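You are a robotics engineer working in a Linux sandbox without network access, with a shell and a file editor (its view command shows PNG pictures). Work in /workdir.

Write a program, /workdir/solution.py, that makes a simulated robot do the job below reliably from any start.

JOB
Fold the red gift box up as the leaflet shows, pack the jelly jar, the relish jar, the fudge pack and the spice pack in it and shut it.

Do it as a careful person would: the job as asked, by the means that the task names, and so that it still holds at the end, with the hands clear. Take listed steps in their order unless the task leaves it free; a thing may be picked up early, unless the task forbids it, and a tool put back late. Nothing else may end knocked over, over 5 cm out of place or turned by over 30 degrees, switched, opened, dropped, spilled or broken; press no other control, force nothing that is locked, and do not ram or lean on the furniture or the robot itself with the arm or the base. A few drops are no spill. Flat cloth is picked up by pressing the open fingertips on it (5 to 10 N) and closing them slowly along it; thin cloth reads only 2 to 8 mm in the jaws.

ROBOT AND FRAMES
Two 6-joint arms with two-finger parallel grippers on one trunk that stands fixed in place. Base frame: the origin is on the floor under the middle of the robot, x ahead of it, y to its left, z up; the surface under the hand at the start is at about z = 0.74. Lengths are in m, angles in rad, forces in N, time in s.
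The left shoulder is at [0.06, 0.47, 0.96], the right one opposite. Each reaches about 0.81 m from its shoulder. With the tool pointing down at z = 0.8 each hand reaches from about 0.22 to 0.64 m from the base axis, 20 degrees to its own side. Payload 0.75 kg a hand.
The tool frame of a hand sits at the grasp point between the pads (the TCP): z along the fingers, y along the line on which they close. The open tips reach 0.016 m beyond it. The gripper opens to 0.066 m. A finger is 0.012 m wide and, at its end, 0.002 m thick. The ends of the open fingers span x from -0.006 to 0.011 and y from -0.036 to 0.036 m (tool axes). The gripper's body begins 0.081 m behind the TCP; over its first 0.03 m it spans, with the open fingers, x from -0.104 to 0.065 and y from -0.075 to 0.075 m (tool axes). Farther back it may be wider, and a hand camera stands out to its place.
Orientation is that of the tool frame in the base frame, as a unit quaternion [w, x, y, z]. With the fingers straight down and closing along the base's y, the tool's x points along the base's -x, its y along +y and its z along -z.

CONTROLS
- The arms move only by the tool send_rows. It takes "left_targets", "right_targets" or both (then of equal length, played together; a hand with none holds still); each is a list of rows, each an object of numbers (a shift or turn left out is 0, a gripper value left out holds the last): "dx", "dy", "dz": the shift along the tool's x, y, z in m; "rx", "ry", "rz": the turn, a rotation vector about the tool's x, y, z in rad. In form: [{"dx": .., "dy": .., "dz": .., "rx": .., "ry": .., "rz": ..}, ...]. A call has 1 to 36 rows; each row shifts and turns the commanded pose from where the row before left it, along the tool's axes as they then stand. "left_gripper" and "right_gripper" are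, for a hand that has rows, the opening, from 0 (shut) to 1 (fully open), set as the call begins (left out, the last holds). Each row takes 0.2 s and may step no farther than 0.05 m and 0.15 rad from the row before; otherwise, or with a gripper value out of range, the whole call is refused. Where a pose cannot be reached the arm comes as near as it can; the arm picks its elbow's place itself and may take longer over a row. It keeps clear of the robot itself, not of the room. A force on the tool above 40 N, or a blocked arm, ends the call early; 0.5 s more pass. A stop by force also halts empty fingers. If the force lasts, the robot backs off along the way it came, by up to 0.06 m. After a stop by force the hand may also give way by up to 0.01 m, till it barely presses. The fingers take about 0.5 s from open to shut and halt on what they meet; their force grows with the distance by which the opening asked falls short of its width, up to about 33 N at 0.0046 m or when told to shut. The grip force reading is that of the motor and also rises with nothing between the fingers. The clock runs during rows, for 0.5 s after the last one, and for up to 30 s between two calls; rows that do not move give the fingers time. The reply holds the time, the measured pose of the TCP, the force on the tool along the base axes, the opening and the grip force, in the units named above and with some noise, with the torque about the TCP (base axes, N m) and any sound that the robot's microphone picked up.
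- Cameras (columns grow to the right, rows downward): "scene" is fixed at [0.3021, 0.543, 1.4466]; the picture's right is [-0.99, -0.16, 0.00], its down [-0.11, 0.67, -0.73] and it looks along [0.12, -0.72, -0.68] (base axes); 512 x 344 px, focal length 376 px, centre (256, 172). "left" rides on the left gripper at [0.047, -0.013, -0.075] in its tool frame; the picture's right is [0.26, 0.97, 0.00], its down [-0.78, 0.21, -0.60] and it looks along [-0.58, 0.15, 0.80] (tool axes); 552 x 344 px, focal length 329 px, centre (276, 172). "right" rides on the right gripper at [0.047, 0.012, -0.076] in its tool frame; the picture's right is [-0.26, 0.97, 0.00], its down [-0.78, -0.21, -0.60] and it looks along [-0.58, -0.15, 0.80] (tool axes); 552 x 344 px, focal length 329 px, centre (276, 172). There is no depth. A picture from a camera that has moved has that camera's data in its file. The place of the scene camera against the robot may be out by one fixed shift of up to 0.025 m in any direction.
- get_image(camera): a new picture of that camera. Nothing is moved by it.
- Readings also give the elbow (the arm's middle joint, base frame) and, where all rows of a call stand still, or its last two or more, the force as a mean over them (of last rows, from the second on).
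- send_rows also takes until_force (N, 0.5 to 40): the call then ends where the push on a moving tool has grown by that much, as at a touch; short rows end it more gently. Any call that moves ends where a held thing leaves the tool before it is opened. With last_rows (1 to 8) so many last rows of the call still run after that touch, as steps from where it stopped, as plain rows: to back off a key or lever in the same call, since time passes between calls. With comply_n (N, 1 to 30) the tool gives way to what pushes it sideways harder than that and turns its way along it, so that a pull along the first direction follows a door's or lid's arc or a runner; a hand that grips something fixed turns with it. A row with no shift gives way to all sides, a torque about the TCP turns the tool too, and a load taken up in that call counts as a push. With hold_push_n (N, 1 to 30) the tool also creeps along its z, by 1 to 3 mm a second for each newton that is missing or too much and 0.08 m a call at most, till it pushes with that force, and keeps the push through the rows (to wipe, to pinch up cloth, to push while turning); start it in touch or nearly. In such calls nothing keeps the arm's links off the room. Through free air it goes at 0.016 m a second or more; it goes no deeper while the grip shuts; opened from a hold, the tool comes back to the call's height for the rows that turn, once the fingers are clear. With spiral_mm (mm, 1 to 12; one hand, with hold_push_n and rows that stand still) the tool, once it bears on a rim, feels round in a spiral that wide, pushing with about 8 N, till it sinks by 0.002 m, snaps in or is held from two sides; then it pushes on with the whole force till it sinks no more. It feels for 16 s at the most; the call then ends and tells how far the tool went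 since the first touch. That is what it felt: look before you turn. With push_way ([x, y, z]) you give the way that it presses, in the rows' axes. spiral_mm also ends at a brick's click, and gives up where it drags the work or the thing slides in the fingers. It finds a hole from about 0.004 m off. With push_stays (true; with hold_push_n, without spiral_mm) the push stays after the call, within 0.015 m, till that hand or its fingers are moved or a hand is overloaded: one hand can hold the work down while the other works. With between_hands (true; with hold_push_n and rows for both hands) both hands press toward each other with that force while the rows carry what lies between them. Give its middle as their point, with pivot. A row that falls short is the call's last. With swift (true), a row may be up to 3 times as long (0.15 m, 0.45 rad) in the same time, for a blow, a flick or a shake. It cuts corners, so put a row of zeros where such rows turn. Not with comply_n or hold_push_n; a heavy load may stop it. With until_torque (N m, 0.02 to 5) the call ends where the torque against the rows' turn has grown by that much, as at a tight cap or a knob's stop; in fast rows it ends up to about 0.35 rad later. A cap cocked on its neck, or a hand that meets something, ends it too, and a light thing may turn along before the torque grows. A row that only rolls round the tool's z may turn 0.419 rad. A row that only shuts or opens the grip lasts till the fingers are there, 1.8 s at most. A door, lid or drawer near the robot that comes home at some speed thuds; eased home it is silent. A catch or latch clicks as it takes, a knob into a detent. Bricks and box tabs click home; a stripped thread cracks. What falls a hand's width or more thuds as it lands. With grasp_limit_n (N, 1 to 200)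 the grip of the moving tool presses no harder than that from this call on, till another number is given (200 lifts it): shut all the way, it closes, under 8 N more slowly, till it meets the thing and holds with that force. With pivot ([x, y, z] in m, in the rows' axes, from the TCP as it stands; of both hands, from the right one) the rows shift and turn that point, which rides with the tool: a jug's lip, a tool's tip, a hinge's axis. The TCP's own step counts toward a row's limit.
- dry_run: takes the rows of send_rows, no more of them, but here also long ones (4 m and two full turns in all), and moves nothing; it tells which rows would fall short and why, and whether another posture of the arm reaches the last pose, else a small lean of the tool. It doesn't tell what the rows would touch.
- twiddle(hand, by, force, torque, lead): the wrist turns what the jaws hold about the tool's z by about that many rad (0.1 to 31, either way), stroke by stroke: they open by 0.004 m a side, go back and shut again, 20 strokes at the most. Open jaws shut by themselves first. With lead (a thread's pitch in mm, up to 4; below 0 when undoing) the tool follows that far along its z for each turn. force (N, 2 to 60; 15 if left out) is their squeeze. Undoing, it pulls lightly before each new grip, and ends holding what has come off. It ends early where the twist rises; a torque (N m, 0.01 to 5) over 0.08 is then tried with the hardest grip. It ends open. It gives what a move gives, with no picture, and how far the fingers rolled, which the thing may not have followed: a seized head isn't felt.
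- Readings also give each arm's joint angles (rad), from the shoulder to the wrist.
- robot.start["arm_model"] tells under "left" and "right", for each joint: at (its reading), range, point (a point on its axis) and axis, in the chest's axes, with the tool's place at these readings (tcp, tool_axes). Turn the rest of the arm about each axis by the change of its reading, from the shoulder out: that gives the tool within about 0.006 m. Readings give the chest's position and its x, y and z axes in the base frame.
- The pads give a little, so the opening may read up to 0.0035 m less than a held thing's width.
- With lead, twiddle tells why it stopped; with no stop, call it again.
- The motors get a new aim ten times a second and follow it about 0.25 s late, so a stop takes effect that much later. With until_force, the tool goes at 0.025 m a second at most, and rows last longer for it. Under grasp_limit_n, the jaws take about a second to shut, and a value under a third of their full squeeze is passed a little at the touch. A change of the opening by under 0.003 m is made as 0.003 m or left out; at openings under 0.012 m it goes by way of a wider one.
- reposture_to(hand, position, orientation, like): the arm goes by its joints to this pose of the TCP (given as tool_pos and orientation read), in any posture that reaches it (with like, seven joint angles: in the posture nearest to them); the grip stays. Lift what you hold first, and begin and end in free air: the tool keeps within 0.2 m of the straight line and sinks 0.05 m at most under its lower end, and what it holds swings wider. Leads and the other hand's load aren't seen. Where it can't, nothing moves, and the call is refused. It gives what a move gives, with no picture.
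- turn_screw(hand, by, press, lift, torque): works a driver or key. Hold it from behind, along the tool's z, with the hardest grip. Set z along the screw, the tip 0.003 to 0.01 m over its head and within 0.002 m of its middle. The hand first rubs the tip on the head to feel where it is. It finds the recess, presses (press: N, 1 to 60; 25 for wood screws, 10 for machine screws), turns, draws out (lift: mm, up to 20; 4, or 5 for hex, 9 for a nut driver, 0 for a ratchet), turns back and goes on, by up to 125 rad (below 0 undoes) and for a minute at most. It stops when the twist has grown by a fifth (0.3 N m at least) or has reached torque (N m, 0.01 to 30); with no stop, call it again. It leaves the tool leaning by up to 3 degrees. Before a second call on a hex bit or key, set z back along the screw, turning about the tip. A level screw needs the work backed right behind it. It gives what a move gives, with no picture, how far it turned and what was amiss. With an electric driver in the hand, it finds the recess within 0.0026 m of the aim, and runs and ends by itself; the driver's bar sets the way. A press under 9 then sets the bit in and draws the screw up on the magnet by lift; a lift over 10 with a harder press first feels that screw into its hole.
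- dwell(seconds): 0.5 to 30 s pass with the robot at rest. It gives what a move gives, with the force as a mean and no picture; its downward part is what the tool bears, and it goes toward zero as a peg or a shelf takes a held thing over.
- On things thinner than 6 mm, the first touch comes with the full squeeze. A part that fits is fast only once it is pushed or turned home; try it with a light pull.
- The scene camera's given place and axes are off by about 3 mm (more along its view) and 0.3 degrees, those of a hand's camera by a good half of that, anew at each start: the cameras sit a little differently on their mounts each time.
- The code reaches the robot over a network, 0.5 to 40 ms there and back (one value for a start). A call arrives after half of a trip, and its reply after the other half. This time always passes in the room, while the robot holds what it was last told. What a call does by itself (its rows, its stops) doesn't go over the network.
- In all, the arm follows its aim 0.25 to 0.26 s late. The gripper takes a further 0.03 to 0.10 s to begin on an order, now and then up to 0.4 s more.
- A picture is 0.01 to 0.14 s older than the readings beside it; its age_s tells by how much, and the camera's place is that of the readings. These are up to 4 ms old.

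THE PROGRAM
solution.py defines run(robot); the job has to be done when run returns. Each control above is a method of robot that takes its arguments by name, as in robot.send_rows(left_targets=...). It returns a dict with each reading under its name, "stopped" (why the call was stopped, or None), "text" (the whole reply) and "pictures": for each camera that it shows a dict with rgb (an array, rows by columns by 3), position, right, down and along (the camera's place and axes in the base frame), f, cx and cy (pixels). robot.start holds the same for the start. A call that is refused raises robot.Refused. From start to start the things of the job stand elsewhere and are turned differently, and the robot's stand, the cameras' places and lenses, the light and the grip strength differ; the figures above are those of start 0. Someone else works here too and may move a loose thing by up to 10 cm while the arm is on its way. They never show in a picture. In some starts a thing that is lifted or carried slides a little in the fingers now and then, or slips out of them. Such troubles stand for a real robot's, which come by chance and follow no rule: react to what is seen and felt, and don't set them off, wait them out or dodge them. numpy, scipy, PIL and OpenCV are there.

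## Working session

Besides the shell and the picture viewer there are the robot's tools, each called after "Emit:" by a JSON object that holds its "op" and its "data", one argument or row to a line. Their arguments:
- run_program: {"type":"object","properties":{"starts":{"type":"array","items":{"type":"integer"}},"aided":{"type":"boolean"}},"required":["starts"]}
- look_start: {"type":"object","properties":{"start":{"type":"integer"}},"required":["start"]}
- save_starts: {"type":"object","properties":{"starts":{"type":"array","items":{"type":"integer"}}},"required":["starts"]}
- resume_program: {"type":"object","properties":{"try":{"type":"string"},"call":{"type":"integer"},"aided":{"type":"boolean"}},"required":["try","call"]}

Start 0 reads:
clock: 0.0
left_tool_pos: [0.346, 0.0655, 1.0219]
left_orientation: [-0.005, 0.002, 1.0, 0.006]
left_wrist_force: [-0.3, -0.7, 0.2]
left_moment: [-0.01, 0.03, -0.05]
left_finger_gap: 0.066
left_grasp_force: 0.1
left_joint angles: [0.955, 0.518, 0.0, 0.951, 0.002, 1.688, 0.951]
left_elbow: [0.1761, 0.3068, 1.191]
right_tool_pos: [0.3543, -0.2192, 1.036]
right_orientation: [-0.006, -0.001, 1.0, -0.003]
right_wrist_force: [0.2, 0.1, 0.2]
right_moment: [-0.03, 0.0, 0.0]
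right_finger_gap: 0.066
right_grasp_force: 0.1
right_joint angles: [0.703, 0.103, 0.0, 1.524, 0.003, 1.531, 0.702]
right_elbow: [0.129, -0.4122, 1.2519]
chest position: [-0.0001, -0.0001, 0.9601]
chest axes: [[1.0, 0.0004, 0.0], [-0.0004, 1.0, 0.0], [0.0, 0.0, 1.0]]
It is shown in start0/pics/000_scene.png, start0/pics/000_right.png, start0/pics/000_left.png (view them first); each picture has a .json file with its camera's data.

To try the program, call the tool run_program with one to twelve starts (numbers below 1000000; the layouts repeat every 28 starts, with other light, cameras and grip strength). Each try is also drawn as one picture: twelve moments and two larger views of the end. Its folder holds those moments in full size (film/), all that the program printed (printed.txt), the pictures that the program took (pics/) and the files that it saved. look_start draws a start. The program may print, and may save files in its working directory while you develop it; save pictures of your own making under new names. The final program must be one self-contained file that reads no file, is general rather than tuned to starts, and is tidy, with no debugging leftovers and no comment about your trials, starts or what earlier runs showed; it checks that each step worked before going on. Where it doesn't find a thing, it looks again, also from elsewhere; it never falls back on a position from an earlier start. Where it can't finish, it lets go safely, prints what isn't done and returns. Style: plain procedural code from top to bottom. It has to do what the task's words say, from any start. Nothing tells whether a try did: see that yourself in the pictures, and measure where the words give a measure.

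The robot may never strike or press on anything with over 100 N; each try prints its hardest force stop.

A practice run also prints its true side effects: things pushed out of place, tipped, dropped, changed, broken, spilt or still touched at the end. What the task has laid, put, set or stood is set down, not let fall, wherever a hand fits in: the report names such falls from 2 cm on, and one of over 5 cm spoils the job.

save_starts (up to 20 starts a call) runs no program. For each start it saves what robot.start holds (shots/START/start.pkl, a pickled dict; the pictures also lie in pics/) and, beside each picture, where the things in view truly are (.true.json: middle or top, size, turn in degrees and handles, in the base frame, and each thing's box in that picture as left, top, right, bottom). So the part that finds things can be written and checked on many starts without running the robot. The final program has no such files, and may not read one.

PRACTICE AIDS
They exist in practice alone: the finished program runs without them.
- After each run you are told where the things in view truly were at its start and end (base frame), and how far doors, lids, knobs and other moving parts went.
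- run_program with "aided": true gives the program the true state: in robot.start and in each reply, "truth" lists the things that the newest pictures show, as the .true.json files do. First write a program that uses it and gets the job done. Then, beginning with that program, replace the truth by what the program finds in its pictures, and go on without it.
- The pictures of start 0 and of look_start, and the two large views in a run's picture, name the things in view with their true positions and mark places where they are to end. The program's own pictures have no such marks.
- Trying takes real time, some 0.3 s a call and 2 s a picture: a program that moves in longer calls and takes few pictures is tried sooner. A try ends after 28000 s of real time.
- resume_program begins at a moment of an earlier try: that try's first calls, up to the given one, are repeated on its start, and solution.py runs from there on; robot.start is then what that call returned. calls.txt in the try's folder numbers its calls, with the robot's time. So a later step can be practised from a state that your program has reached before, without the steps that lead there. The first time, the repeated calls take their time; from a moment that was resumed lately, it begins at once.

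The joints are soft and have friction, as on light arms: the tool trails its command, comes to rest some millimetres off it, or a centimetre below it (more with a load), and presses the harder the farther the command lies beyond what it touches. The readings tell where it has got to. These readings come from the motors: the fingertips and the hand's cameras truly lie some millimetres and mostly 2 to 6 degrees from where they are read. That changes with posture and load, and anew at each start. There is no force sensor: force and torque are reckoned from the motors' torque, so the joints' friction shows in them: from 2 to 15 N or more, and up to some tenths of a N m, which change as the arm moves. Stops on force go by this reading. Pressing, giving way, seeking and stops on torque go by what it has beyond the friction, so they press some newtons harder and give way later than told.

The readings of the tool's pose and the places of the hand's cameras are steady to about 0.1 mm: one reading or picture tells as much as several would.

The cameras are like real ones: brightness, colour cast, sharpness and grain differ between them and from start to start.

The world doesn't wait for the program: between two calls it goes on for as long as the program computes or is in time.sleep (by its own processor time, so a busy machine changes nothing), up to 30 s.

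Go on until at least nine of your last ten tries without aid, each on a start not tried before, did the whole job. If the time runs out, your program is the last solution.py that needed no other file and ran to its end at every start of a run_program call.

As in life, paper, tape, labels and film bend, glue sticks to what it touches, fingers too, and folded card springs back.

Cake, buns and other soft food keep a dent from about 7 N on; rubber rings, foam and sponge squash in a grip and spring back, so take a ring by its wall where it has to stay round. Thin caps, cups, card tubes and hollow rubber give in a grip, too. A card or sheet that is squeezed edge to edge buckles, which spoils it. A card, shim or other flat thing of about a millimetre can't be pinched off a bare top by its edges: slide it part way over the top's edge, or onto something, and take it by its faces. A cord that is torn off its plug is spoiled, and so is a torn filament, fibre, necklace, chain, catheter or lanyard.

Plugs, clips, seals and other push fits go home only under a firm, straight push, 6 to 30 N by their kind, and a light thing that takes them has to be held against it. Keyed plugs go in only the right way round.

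```bash
cd /workdir; ls -laR . | head -50; cat start0/pics/*.json; nproc; free -g; python3 -c "import cv2, scipy, numpy; print(cv2.__version__, scipy.__version__, numpy.__version__)"; pip list 2>/dev/null
```

```text
.:
total 16
drwxr-xr-x  4 agent agent 4096 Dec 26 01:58 .
drwxr-xr-x 22 root  root  4096 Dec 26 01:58 ..
drwxr-xr-x  2 agent agent 4096 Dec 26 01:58 pics
drwxr-xr-x  3 agent agent 4096 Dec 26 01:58 start0

./pics:
total 8
drwxr-xr-x 2 agent agent 4096 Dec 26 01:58 .
drwxr-xr-x 4 agent agent 4096 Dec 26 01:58 ..

./start0:
total 12
drwxr-xr-x 3 agent agent 4096 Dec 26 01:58 .
drwxr-xr-x 4 agent agent 4096 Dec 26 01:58 ..
drwxr-xr-x 2 agent agent 4096 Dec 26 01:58 pics

./start0/pics:
total 792
drwxr-xr-x 2 agent agent   4096 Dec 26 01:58 .
drwxr-xr-x 3 agent agent   4096 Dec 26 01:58 ..
-rw-r--r-- 1 agent agent    196 Jan  1  1970 000_left.json
-rw-r--r-- 1 agent agent 277858 Jan  1  1970 000_left.png
-rw-r--r-- 1 agent agent    200 Jan  1  1970 000_right.json
-rw-r--r-- 1 agent agent 238665 Jan  1  1970 000_right.png
-rw-r--r-- 1 agent agent    198 Jan  1  1970 000_scene.json
-rw-r--r-- 1 agent agent 266670 Jan  1  1970 000_scene.png
{"position": [0.2994, 0.0527, 1.0978], "right": [-0.2544, 0.967, 0.014], "down": [0.7809, 0.1968, 0.5927], "along": [0.5705, 0.1618, -0.8053], "f": 328.6, "cx": 276.0, "cy": 172.0, "age_s": 0.032}{"position": [0.3085, -0.2056, 1.1125], "right": [0.2533, 0.9674, -0.0096], "down": [0.7832, -0.1992, 0.5891], "along": [0.5679, -0.1567, -0.808], "f": 328.6, "cx": 276.0, "cy": 172.0, "age_s": 0.048}{"position": [0.3021, 0.543, 1.4466], "right": [-0.9873, -0.1587, 0.0], "down": [-0.1081, 0.6726, -0.7321], "along": [0.1162, -0.7228, -0.6812], "f": 376.2, "cx": 256.0, "cy": 172.0, "age_s": 0.036}2
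               total        used        free      shared  buff/cache   available
Mem:               3           0           3           0           0           3
Swap:              0           0           0
4.12.0 1.16.1 2.3.5
```

View /workdir/start0/pics/000_scene.png

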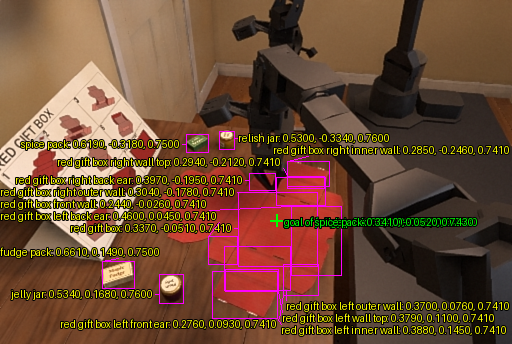

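View /workdir/start0/pics/000_right.png

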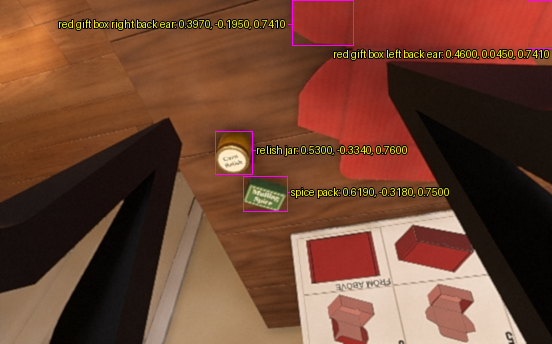

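View /workdir/start0/pics/000_left.png

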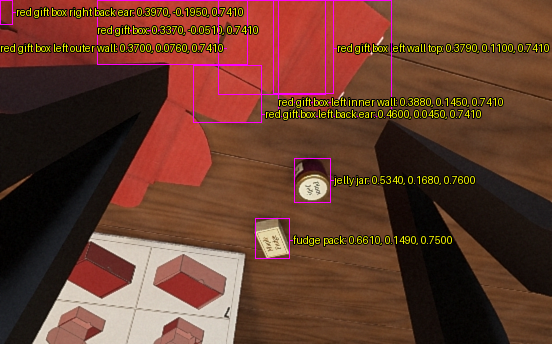

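Emit:
{"op": "save_starts", "data": {
  "starts": [0,1,2,3,4,5,6,7,8,9,10,11,12,13]
}}

```text
shots/0: start.pkl, pics/000_scene.true.json, pics/000_right.true.json, pics/000_left.true.json
shots/1: start.pkl, pics/000_scene.true.json, pics/000_right.true.json, pics/000_left.true.json
shots/2: start.pkl, pics/000_scene.true.json, pics/000_right.true.json, pics/000_left.true.json
shots/3: start.pkl, pics/000_scene.true.json, pics/000_right.true.json, pics/000_left.true.json
shots/4: start.pkl, pics/000_scene.true.json, pics/000_right.true.json, pics/000_left.true.json
shots/5: start.pkl, pics/000_scene.true.json, pics/000_right.true.json, pics/000_left.true.json
shots/6: start.pkl, pics/000_scene.true.json, pics/000_right.true.json, pics/000_left.true.json
shots/7: start.pkl, pics/000_scene.true.json, pics/000_right.true.json, pics/000_left.true.json
shots/8: start.pkl, pics/000_scene.true.json, pics/000_right.true.json, pics/000_left.true.json
shots/9: start.pkl, pics/000_scene.true.json, pics/000_right.true.json, pics/000_left.true.json
shots/10: start.pkl, pics/000_scene.true.json, pics/000_right.true.json, pics/000_left.true.json
shots/11: start.pkl, pics/000_scene.true.json, pics/000_right.true.json, pics/000_left.true.json
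shots/12: start.pkl, pics/000_scene.true.json, pics/000_right.true.json, pics/000_left.true.json
shots/13: start.pkl, pics/000_scene.true.json, pics/000_right.true.json, pics/000_left.true.json
```

Emit:
{"op": "save_starts", "data": {
  "starts": [14,15,16,17,18,19,20,21,22,23,24,25,26,27]
}}

```text
shots/14: start.pkl, pics/000_scene.true.json, pics/000_right.true.json, pics/000_left.true.json
shots/15: start.pkl, pics/000_scene.true.json, pics/000_right.true.json, pics/000_left.true.json
shots/16: start.pkl, pics/000_scene.true.json, pics/000_right.true.json, pics/000_left.true.json
shots/17: start.pkl, pics/000_scene.true.json, pics/000_right.true.json, pics/000_left.true.json
shots/18: start.pkl, pics/000_scene.true.json, pics/000_right.true.json, pics/000_left.true.json
shots/19: start.pkl, pics/000_scene.true.json, pics/000_right.true.json, pics/000_left.true.json
shots/20: start.pkl, pics/000_scene.true.json, pics/000_right.true.json, pics/000_left.true.json
shots/21: start.pkl, pics/000_scene.true.json, pics/000_right.true.json, pics/000_left.true.json
shots/22: start.pkl, pics/000_scene.true.json, pics/000_right.true.json, pics/000_left.true.json
shots/23: start.pkl, pics/000_scene.true.json, pics/000_right.true.json, pics/000_left.true.json
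shots/24: start.pkl, pics/000_scene.true.json, pics/000_right.true.json, pics/000_left.true.json
shots/25: start.pkl, pics/000_scene.true.json, pics/000_right.true.json, pics/000_left.true.json
shots/26: start.pkl, pics/000_scene.true.json, pics/000_right.true.json, pics/000_left.true.json
shots/27: start.pkl, pics/000_scene.true.json, pics/000_right.true.json, pics/000_left.true.json
```

```bash
cd /workdir; ls -R shots/0; cat shots/0/pics/000_scene.true.json; echo; python3 -c "
import pickle
s=pickle.load(open('shots/0/start.pkl','rb'))
for k,v in s.items():
    if k=='pictures':
        for c,p in v.items(): print(c,{a:(b if a!='rgb' else b.shape) for a,b in p.items()})
    else: print(k,':',v)
"
```

```text
shots/0:
pics
start.pkl

shots/0/pics:
000_left.json
000_left.png
000_left.true.json
000_right.json
000_right.png
000_right.true.json
000_scene.json
000_scene.png
000_scene.true.json
{"time_s": 0.0, "things": [{"name": "red gift box", "centre": [0.337, -0.051, 0.741], "size": [0.196, 0.128, 0.003], "yaw": -105.0, "tilt": 0, "foot_top_z": [0.74, 0.743], "box": [238, 192, 317, 266]}, {"name": "jelly jar", "centre": [0.534, 0.168, 0.76], "size": [0.043, 0.043, 0.04], "yaw": 33.0, "tilt": 0, "foot_top_z": [0.74, 0.78], "box": [159, 274, 183, 303]}, {"name": "red gift box inside", "top": [0.341, -0.052, 0.743], "size": [0.152, 0.101], "yaw": -105.0}, {"name": "relish jar", "centre": [0.53, -0.334, 0.76], "size": [0.043, 0.043, 0.04], "yaw": 94.0, "tilt": 0, "foot_top_z": [0.74, 0.78], "box": [219, 131, 234, 149]}, {"name": "fudge pack", "centre": [0.661, 0.149, 0.75], "size": [0.06, 0.036, 0.02], "yaw": -149.0, "tilt": 0, "foot_top_z": [0.74, 0.76], "box": [102, 261, 134, 288]}, {"name": "spice pack", "centre": [0.619, -0.318, 0.75], "size": [0.055, 0.036, 0.02], "yaw":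 56.0, "tilt": 0, "foot_top_z": [0.74, 0.76], "box": [186, 134, 208, 152]}, {"name": "red gift box left outer wall", "centre": [0.37, 0.076, 0.741], "moves": "turns", "axis": [0.97, -0.25, 0.0], "pivot": [0.362, 0.044, 0.741], "now": 0.0, "shut_open": [90.0, 0.0], "box": [224, 246, 290, 290]}, {"name": "red gift box left wall top", "centre": [0.379, 0.11, 0.741], "moves": "turns", "axis": [0.97, -0.25, 0.0], "pivot": [0.378, 0.107, 0.741], "now": 0.0, "shut_open": [90.0, 0.0], "box": [225, 269, 278, 291]}, {"name": "red gift box left front ear", "centre": [0.276, 0.093, 0.741], "handles": [[0.286, 0.114, 0.741]], "moves": "turns", "axis": [0.97, -0.25, 0.0], "pivot": [0.267, 0.066, 0.741], "now": -0.0, "shut_open": [90.0, 0.0], "box": [283, 264, 318, 295]}, {"name": "red gift box left inner wall", "centre": [0.388, 0.145, 0.741], "handles": [[0.394, 0.168, 0.741]], "moves": "turns", "axis": [0.97, -0.25, 0.0], "pivot": [0.38, 0.114, 0.741], "now": 0.0, "shut_open": [90.0, 0.0], "box": [212, 271, 277, 318]}, {"name": "red gift box right back ear", "centre": [0.397, -0.195, 0.741], "handles": [[0.388, -0.216, 0.741]], "moves": "turns", "axis": [-0.97, 0.25, 0.0], "pivot": [0.407, -0.167, 0.741], "now": 0.0, "shut_open": [90.0, 0.0], "box": [249, 173, 275, 190]}, {"name": "red gift box right wall top", "centre": [0.294, -0.212, 0.741], "moves": "turns", "axis": [-0.97, 0.25, 0.0], "pivot": [0.295, -0.209, 0.741], "now": 0.0, "shut_open": [90.0, 0.0], "box": [287, 176, 324, 188]}, {"name": "red gift box right outer wall", "centre": [0.304, -0.178, 0.741], "moves": "turns", "axis": [-0.97, 0.25, 0.0], "pivot": [0.312, -0.146, 0.741], "now": 0.0, "shut_open": [90.0, 0.0], "box": [276, 177, 325, 205]}, {"name": "red gift box left back ear", "centre": [0.46, 0.045, 0.741], "handles":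 [[0.462, 0.068, 0.741]], "moves": "turns", "axis": [0.97, -0.25, 0.0], "pivot": [0.455, 0.016, 0.741], "now": 0.0, "shut_open": [90.0, 0.0], "box": [208, 236, 237, 264]}, {"name": "red gift box right inner wall", "centre": [0.285, -0.246, 0.741], "handles": [[0.279, -0.27, 0.741]], "moves": "turns", "axis": [-0.97, 0.25, 0.0], "pivot": [0.294, -0.215, 0.741], "now": 0.0, "shut_open": [90.0, 0.0], "box": [287, 161, 329, 186]}, {"name": "red gift box front wall", "centre": [0.244, -0.026, 0.741], "moves": "turns", "axis": [0.25, 0.97, 0.0], "pivot": [0.275, -0.035, 0.741], "now": 0.0, "shut_open": [90.0, 0.0], "box": [291, 206, 341, 275]}]}
stopped : None
text : clock: 0.0
left_tool_pos: [0.346, 0.0655, 1.0219]
left_orientation: [-0.005, 0.002, 1.0, 0.006]
left_wrist_force: [-0.3, -0.7, 0.2]
left_moment: [-0.01, 0.03, -0.05]
left_finger_gap: 0.066
left_grasp_force: 0.1
left_joint angles: [0.955, 0.518, 0.0, 0.951, 0.002, 1.688, 0.951]
left_elbow: [0.1761, 0.3068, 1.191]
right_tool_pos: [0.3543, -0.2192, 1.036]
right_orientation: [-0.006, -0.001, 1.0, -0.003]
right_wrist_force: [0.2, 0.1, 0.2]
right_moment: [-0.03, 0.0, 0.0]
right_finger_gap: 0.066
right_grasp_force: 0.1
right_joint angles: [0.703, 0.103, 0.0, 1.524, 0.003, 1.531, 0.702]
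right_elbow: [0.129, -0.4122, 1.2519]
chest position: [-0.0001, -0.0001, 0.9601]
chest axes: [[1.0, 0.0004, 0.0], [-0.0004, 1.0, 0.0], [0.0, 0.0, 1.0]]
clock : 0.0
left_tool_pos : [0.346, 0.0655, 1.0219]
left_orientation : [-0.005, 0.002, 1.0, 0.006]
left_wrist_force : [-0.3, -0.7, 0.2]
left_moment : [-0.01, 0.03, -0.05]
left_finger_gap : 0.066
left_grasp_force : 0.1
left_joint angles : [0.955, 0.518, 0.0, 0.951, 0.002, 1.688, 0.951]
left_elbow : [0.1761, 0.3068, 1.191]
right_tool_pos : [0.3543, -0.2192, 1.036]
right_orientation : [-0.006, -0.001, 1.0, -0.003]
right_wrist_force : [0.2, 0.1, 0.2]
right_moment : [-0.03, 0.0, 0.0]
right_finger_gap : 0.066
right_grasp_force : 0.1
right_joint angles : [0.703, 0.103, 0.0, 1.524, 0.003, 1.531, 0.702]
right_elbow : [0.129, -0.4122, 1.2519]
chest position : [-0.0001, -0.0001, 0.9601]
chest axes : [[1.0, 0.0004, 0.0], [-0.0004, 1.0, 0.0], [0.0, 0.0, 1.0]]
scene {'position': array([0.3021, 0.543 , 1.4466]), 'right': array([-0.9873, -0.1587,  0.    ]), 'down': array([-0.1081,  0.6726, -0.7321]), 'along': array([ 0.1162, -0.7228, -0.6812]), 'f': 376.2, 'cx': 256.0, 'cy': 172.0, 'age_s': 0.036, 'rgb': (344, 512, 3)}
right {'position': array([ 0.3085, -0.2056,  1.1125]), 'right': array([ 0.2533,  0.9674, -0.0096]), 'down': array([ 0.7832, -0.1992,  0.5891]), 'along': array([ 0.5679, -0.1567, -0.808 ]), 'f': 328.6, 'cx': 276.0, 'cy': 172.0, 'age_s': 0.048, 'rgb': (344, 552, 3)}
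left {'position': array([0.2994, 0.0527, 1.0978]), 'right': array([-0.2544,  0.967 ,  0.014 ]), 'down': array([0.7809, 0.1968, 0.5927]), 'along': array([ 0.5705,  0.1618, -0.8053]), 'f': 328.6, 'cx': 276.0, 'cy': 172.0, 'age_s': 0.032, 'rgb': (344, 552, 3)}
arm_model : {'left': {'at': [0.95522, 0.51801, 0.0, 0.95155, 0.0014, 1.68808, 0.95155], 'range': [[-3.05433, 3.05433], [-1.81514, 1.22173], [0.0, 0.0], [0.03491, 3.10669], [-3.05433, 3.05433], [-1.8326, 2.19911], [-3.05433, 3.05433]], 'point': [[0.06, 0.47, -0.0481], [0.06, 0.47, 0.0], [0.06, 0.47, 0.0], [0.1756, 0.3065, 0.2312], [0.2905, 0.144, 0.2514], [0.348, 0.0628, 0.2615], [0.3469, 0.0641, 0.1568]], 'axis': [[0.0, 0.0, -1.0], [0.8164, 0.5774, 0.0], [0.0, 0.0, 0.0], [0.8164, 0.5774, 0.0], [-0.5745, 0.8123, -0.1011], [0.8165, 0.5773, -0.0014], [0.0104, -0.0123, 0.9999]], 'slides': [False, False, False, False, False, False, False], 'tcp': [0.346, 0.0653, 0.0618], 'tool_axes': [[-0.9999, 0.003, 0.0097], [0.0031, 0.9999, 0.0123], [-0.0096, 0.0123, -0.9999]]}, 'right': {'at': [0.70389, 0.10263, 0.0, 1.52332, 0.00332, 1.53013, 0.70197], 'range': [[-3.05433, 3.05433], [-1.81514, 1.22173], [0.0, 0.0], [0.03491, 3.10669], [-3.05433, 3.05433], [-1.8326, 2.19911], [-3.05433, 3.05433]], 'point': [[0.06, -0.47, -0.048], [0.06, -0.47, 0.0], [0.06, -0.47, 0.0], [0.1286, -0.4118, 0.2923], [0.2808, -0.2825, 0.2813], [0.3569, -0.2179, 0.2758], [0.3555, -0.2186, 0.171]], 'axis': [[0.0, 0.0, 1.0], [-0.6472, 0.7623, 0.0], [0.0, 0.0, 0.0], [-0.6472, 0.7623, 0.0], [0.7611, 0.6462, -0.0552], [-0.6471, 0.7624, 0.0033], [-0.0133, -0.0069, -0.9999]], 'slides': [False, False, False, False, False, False, False], 'tcp': [0.3544, -0.2193, 0.076], 'tool_axes': [[-0.9999, -0.0009, 0.0125], [-0.001, 1.0, -0.0069], [-0.0125, -0.0069, -0.9999]]}}
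```

```bash
cd /workdir; mkdir -p v; python3 -c "
from PIL import Image
import pickle, numpy as np
for part,rng in enumerate([range(0,12),range(12,24)]):
    ims=[pickle.load(open(f'shots/{i}/start.pkl','rb'))['pictures']['scene']['rgb'] for i in rng]
    rows=[np.hstack(ims[i:i+3]) for i in range(0,len(ims),3)]
    Image.fromarray(np.vstack(rows)).save(f'v/m{part}.png')
s=pickle.load(open('shots/0/start.pkl','rb'))
Image.fromarray(s['pictures']['scene']['rgb']).resize((1536,1032),Image.LANCZOS).save('v/a.png')
"
python3 -c "
import json
for i in range(28):
    th={}
    for c in ['scene','left','right']:
        for t in json.load(open(f'shots/{i}/pics/000_{c}.true.json'))['things']: th[t['name']]=t
    print(i, [(n,t['centre'],t.get('size'),t.get('yaw')) for n,t in th.items() if 'size' in t and 'centre' in t])
"
```

```text
0 [('red gift box', [0.337, -0.051, 0.741], [0.196, 0.128, 0.003], -105.0), ('jelly jar', [0.534, 0.168, 0.76], [0.043, 0.043, 0.04], 33.0), ('relish jar', [0.53, -0.334, 0.76], [0.043, 0.043, 0.04], 94.0), ('fudge pack', [0.661, 0.149, 0.75], [0.06, 0.036, 0.02], -149.0), ('spice pack', [0.619, -0.318, 0.75], [0.055, 0.036, 0.02], 56.0)]
1 [('red gift box', [0.314, 0.014, 0.741], [0.196, 0.128, 0.003], -66.0), ('jelly jar', [0.642, 0.187, 0.76], [0.043, 0.043, 0.04], 97.0), ('relish jar', [0.422, -0.269, 0.76], [0.043, 0.043, 0.04], -130.0), ('fudge pack', [0.393, 0.317, 0.75], [0.06, 0.036, 0.02], -166.0), ('spice pack', [0.576, -0.092, 0.75], [0.055, 0.036, 0.02], -80.0)]
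2 [('red gift box', [0.343, -0.144, 0.741], [0.196, 0.128, 0.003], -112.0), ('jelly jar', [0.469, 0.103, 0.76], [0.043, 0.043, 0.04], 49.0), ('relish jar', [0.433, -0.343, 0.76], [0.043, 0.043, 0.04], -154.0), ('fudge pack', [0.408, 0.25, 0.75], [0.06, 0.036, 0.02], -97.0), ('spice pack', [0.668, -0.338, 0.75], [0.055, 0.036, 0.02], 107.0)]
3 [('red gift box', [0.305, -0.045, 0.741], [0.196, 0.128, 0.003], -96.0), ('jelly jar', [0.422, 0.243, 0.76], [0.043, 0.043, 0.04], 3.0), ('relish jar', [0.455, -0.271, 0.76], [0.043, 0.043, 0.04], 12.0), ('fudge pack', [0.574, 0.194, 0.75], [0.06, 0.036, 0.02], 5.0), ('spice pack', [0.546, -0.253, 0.75], [0.055, 0.036, 0.02], -39.0)]
4 [('red gift box', [0.252, -0.02, 0.741], [0.196, 0.128, 0.003], -120.0), ('jelly jar', [0.39, 0.263, 0.76], [0.043, 0.043, 0.04], 112.0), ('relish jar', [0.524, -0.3, 0.76], [0.043, 0.043, 0.04], -80.0), ('fudge pack', [0.552, 0.02, 0.75], [0.06, 0.036, 0.02], -60.0), ('spice pack', [0.583, -0.193, 0.75], [0.055, 0.036, 0.02], -73.0)]
5 [('red gift box', [0.246, -0.046, 0.741], [0.196, 0.128, 0.003], -88.0), ('jelly jar', [0.417, 0.182, 0.76], [0.043, 0.043, 0.04], 75.0), ('relish jar', [0.369, -0.316, 0.76], [0.043, 0.043, 0.04], 7.0), ('fudge pack', [0.49, 0.31, 0.75], [0.06, 0.036, 0.02], -153.0), ('spice pack', [0.448, -0.261, 0.75], [0.055, 0.036, 0.02], -39.0)]
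6 [('red gift box', [0.261, 0.029, 0.741], [0.196, 0.128, 0.003], -84.0), ('jelly jar', [0.406, 0.219, 0.76], [0.043, 0.043, 0.04], 19.0), ('relish jar', [0.394, -0.228, 0.76], [0.043, 0.043, 0.04], -144.0), ('fudge pack', [0.581, 0.223, 0.75], [0.06, 0.036, 0.02], -32.0), ('spice pack', [0.478, -0.177, 0.75], [0.055, 0.036, 0.02], 113.0)]
7 [('red gift box', [0.279, 0.069, 0.741], [0.196, 0.128, 0.003], -111.0), ('jelly jar', [0.488, 0.238, 0.76], [0.043, 0.043, 0.04], -173.0), ('relish jar', [0.524, -0.275, 0.76], [0.043, 0.043, 0.04], 70.0), ('fudge pack', [0.499, 0.313, 0.75], [0.06, 0.036, 0.02], 53.0), ('spice pack', [0.31, -0.254, 0.75], [0.055, 0.036, 0.02], 51.0)]
8 [('red gift box', [0.313, 0.049, 0.741], [0.196, 0.128, 0.003], -93.0), ('jelly jar', [0.411, 0.368, 0.76], [0.043, 0.043, 0.04], -17.0), ('relish jar', [0.425, -0.154, 0.76], [0.043, 0.043, 0.04], 55.0), ('fudge pack', [0.491, 0.259, 0.75], [0.06, 0.036, 0.02], -37.0), ('spice pack', [0.544, -0.162, 0.75], [0.055, 0.036, 0.02], 83.0)]
9 [('red gift box', [0.284, -0.11, 0.741], [0.196, 0.128, 0.003], -80.0), ('jelly jar', [0.449, 0.123, 0.76], [0.043, 0.043, 0.04], -37.0), ('relish jar', [0.448, -0.349, 0.76], [0.043, 0.043, 0.04], 70.0), ('fudge pack', [0.6, 0.103, 0.75], [0.06, 0.036, 0.02], 131.0), ('spice pack', [0.56, -0.355, 0.75], [0.055, 0.036, 0.02], 168.0)]
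10 [('red gift box', [0.3, 0.078, 0.741], [0.196, 0.128, 0.003], -114.0), ('jelly jar', [0.439, 0.339, 0.76], [0.043, 0.043, 0.04], 57.0), ('relish jar', [0.636, -0.104, 0.76], [0.043, 0.043, 0.04], -114.0), ('fudge pack', [0.498, 0.232, 0.75], [0.06, 0.036, 0.02], -2.0), ('spice pack', [0.384, -0.214, 0.75], [0.055, 0.036, 0.02], -153.0)]
11 [('red gift box', [0.33, -0.08, 0.741], [0.196, 0.128, 0.003], -112.0), ('relish jar', [0.507, -0.312, 0.76], [0.043, 0.043, 0.04], 165.0), ('fudge pack', [0.639, 0.129, 0.75], [0.06, 0.036, 0.02], 13.0), ('spice pack', [0.682, -0.348, 0.75], [0.055, 0.036, 0.02], 160.0)]
12 [('red gift box', [0.328, 0.074, 0.741], [0.196, 0.128, 0.003], -103.0), ('jelly jar', [0.483, 0.253, 0.76], [0.043, 0.043, 0.04], -33.0), ('relish jar', [0.471, -0.144, 0.76], [0.043, 0.043, 0.04], 17.0), ('fudge pack', [0.503, 0.336, 0.75], [0.06, 0.036, 0.02], 127.0), ('spice pack', [0.592, -0.14, 0.75], [0.055, 0.036, 0.02], -69.0)]
13 [('red gift box', [0.273, 0.051, 0.741], [0.196, 0.128, 0.003], -96.0), ('jelly jar', [0.529, 0.206, 0.76], [0.043, 0.043, 0.04], 178.0), ('relish jar', [0.546, -0.205, 0.76], [0.043, 0.043, 0.04], 164.0), ('fudge pack', [0.491, 0.297, 0.75], [0.06, 0.036, 0.02], 91.0), ('spice pack', [0.362, -0.266, 0.75], [0.055, 0.036, 0.02], 132.0)]
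14 [('red gift box', [0.356, -0.006, 0.741], [0.196, 0.128, 0.003], -117.0), ('jelly jar', [0.37, 0.245, 0.76], [0.043, 0.043, 0.04], 130.0), ('relish jar', [0.628, -0.273, 0.76], [0.043, 0.043, 0.04], -30.0), ('fudge pack', [0.579, 0.274, 0.75], [0.06, 0.036, 0.02], -2.0), ('spice pack', [0.364, -0.262, 0.75], [0.055, 0.036, 0.02], 3.0)]
15 [('red gift box', [0.276, -0.062, 0.741], [0.196, 0.128, 0.003], -83.0), ('jelly jar', [0.531, 0.238, 0.76], [0.043, 0.043, 0.04], -112.0), ('relish jar', [0.432, -0.245, 0.76], [0.043, 0.043, 0.04], -175.0), ('fudge pack', [0.586, 0.137, 0.75], [0.06, 0.036, 0.02], 97.0), ('spice pack', [0.404, -0.325, 0.75], [0.055, 0.036, 0.02], -67.0)]
16 [('red gift box', [0.316, -0.018, 0.741], [0.196, 0.128, 0.003], -81.0), ('jelly jar', [0.481, 0.254, 0.76], [0.043, 0.043, 0.04], -15.0), ('relish jar', [0.468, -0.225, 0.76], [0.043, 0.043, 0.04], 135.0), ('fudge pack', [0.57, 0.22, 0.75], [0.06, 0.036, 0.02], 140.0), ('spice pack', [0.565, -0.192, 0.75], [0.055, 0.036, 0.02], 5.0)]
17 [('red gift box', [0.278, -0.03, 0.741], [0.196, 0.128, 0.003], -80.0), ('jelly jar', [0.549, 0.223, 0.76], [0.043, 0.043, 0.04], 127.0), ('relish jar', [0.483, -0.202, 0.76], [0.043, 0.043, 0.04], 4.0), ('fudge pack', [0.399, 0.178, 0.75], [0.06, 0.036, 0.02], 154.0), ('spice pack', [0.614, -0.247, 0.75], [0.055, 0.036, 0.02], -178.0)]
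18 [('red gift box', [0.3, -0.069, 0.741], [0.196, 0.128, 0.003], -98.0), ('jelly jar', [0.582, 0.146, 0.76], [0.043, 0.043, 0.04], -24.0), ('relish jar', [0.405, -0.35, 0.76], [0.043, 0.043, 0.04], -102.0), ('fudge pack', [0.566, 0.249, 0.75], [0.06, 0.036, 0.02], -66.0), ('spice pack', [0.575, -0.248, 0.75], [0.055, 0.036, 0.02], 33.0)]
19 [('red gift box', [0.293, 0.061, 0.741], [0.196, 0.128, 0.003], -76.0), ('jelly jar', [0.446, 0.372, 0.76], [0.043, 0.043, 0.04], -81.0), ('relish jar', [0.583, -0.141, 0.76], [0.043, 0.043, 0.04], -24.0), ('fudge pack', [0.62, 0.227, 0.75], [0.06, 0.036, 0.02], 90.0), ('spice pack', [0.577, -0.223, 0.75], [0.055, 0.036, 0.02], 177.0)]
20 [('red gift box', [0.293, 0.033, 0.741], [0.196, 0.128, 0.003], -117.0), ('jelly jar', [0.374, 0.302, 0.76], [0.043, 0.043, 0.04], 106.0), ('relish jar', [0.582, -0.219, 0.76], [0.043, 0.043, 0.04], -102.0), ('fudge pack', [0.504, 0.347, 0.75], [0.06, 0.036, 0.02], 53.0), ('spice pack', [0.4, -0.242, 0.75], [0.055, 0.036, 0.02], 0.0)]
21 [('red gift box', [0.279, 0.031, 0.741], [0.196, 0.128, 0.003], -105.0), ('jelly jar', [0.477, 0.209, 0.76], [0.043, 0.043, 0.04], 74.0), ('relish jar', [0.553, -0.199, 0.76], [0.043, 0.043, 0.04], 84.0), ('fudge pack', [0.539, 0.305, 0.75], [0.06, 0.036, 0.02], 157.0), ('spice pack', [0.637, -0.253, 0.75], [0.055, 0.036, 0.02], 87.0)]
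22 [('red gift box', [0.334, -0.049, 0.741], [0.196, 0.128, 0.003], -116.0), ('jelly jar', [0.302, 0.185, 0.76], [0.043, 0.043, 0.04], -68.0), ('relish jar', [0.377, -0.347, 0.76], [0.043, 0.043, 0.04], -2.0), ('fudge pack', [0.538, 0.181, 0.75], [0.06, 0.036, 0.02], -61.0), ('spice pack', [0.494, -0.364, 0.75], [0.055, 0.036, 0.02], -172.0)]
23 [('red gift box', [0.33, 0.036, 0.741], [0.196, 0.128, 0.003], -117.0), ('jelly jar', [0.441, 0.276, 0.76], [0.043, 0.043, 0.04], 0.0), ('relish jar', [0.637, -0.193, 0.76], [0.043, 0.043, 0.04], -137.0), ('fudge pack', [0.582, 0.141, 0.75], [0.06, 0.036, 0.02], 107.0), ('spice pack', [0.555, -0.261, 0.75], [0.055, 0.036, 0.02], -88.0)]
24 [('red gift box', [0.293, 0.028, 0.741], [0.196, 0.128, 0.003], -96.0), ('jelly jar', [0.492, 0.311, 0.76], [0.043, 0.043, 0.04], 5.0), ('relish jar', [0.299, -0.237, 0.76], [0.043, 0.043, 0.04], -107.0), ('fudge pack', [0.54, 0.2, 0.75], [0.06, 0.036, 0.02], 149.0), ('spice pack', [0.655, -0.14, 0.75], [0.055, 0.036, 0.02], -61.0)]
25 [('red gift box', [0.295, -0.053, 0.741], [0.196, 0.128, 0.003], -72.0), ('jelly jar', [0.435, 0.18, 0.76], [0.043, 0.043, 0.04], 146.0), ('relish jar', [0.605, -0.196, 0.76], [0.043, 0.043, 0.04], -109.0), ('fudge pack', [0.538, 0.192, 0.75], [0.06, 0.036, 0.02], 53.0), ('spice pack', [0.369, -0.338, 0.75], [0.055, 0.036, 0.02], -150.0)]
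26 [('red gift box', [0.29, 0.01, 0.741], [0.196, 0.128, 0.003], -94.0), ('jelly jar', [0.463, 0.303, 0.76], [0.043, 0.043, 0.04], 85.0), ('relish jar', [0.591, -0.229, 0.76], [0.043, 0.043, 0.04], 155.0), ('fudge pack', [0.525, 0.207, 0.75], [0.06, 0.036, 0.02], 11.0), ('spice pack', [0.387, -0.268, 0.75], [0.055, 0.036, 0.02], -146.0)]
27 [('red gift box', [0.254, 0.014, 0.741], [0.196, 0.128, 0.003], -93.0), ('jelly jar', [0.473, 0.19, 0.76], [0.043, 0.043, 0.04], -152.0), ('relish jar', [0.525, -0.292, 0.76], [0.043, 0.043, 0.04], -89.0), ('fudge pack', [0.35, 0.278, 0.75], [0.06, 0.036, 0.02], 121.0), ('spice pack', [0.448, -0.275, 0.75], [0.055, 0.036, 0.02], -101.0)]
```

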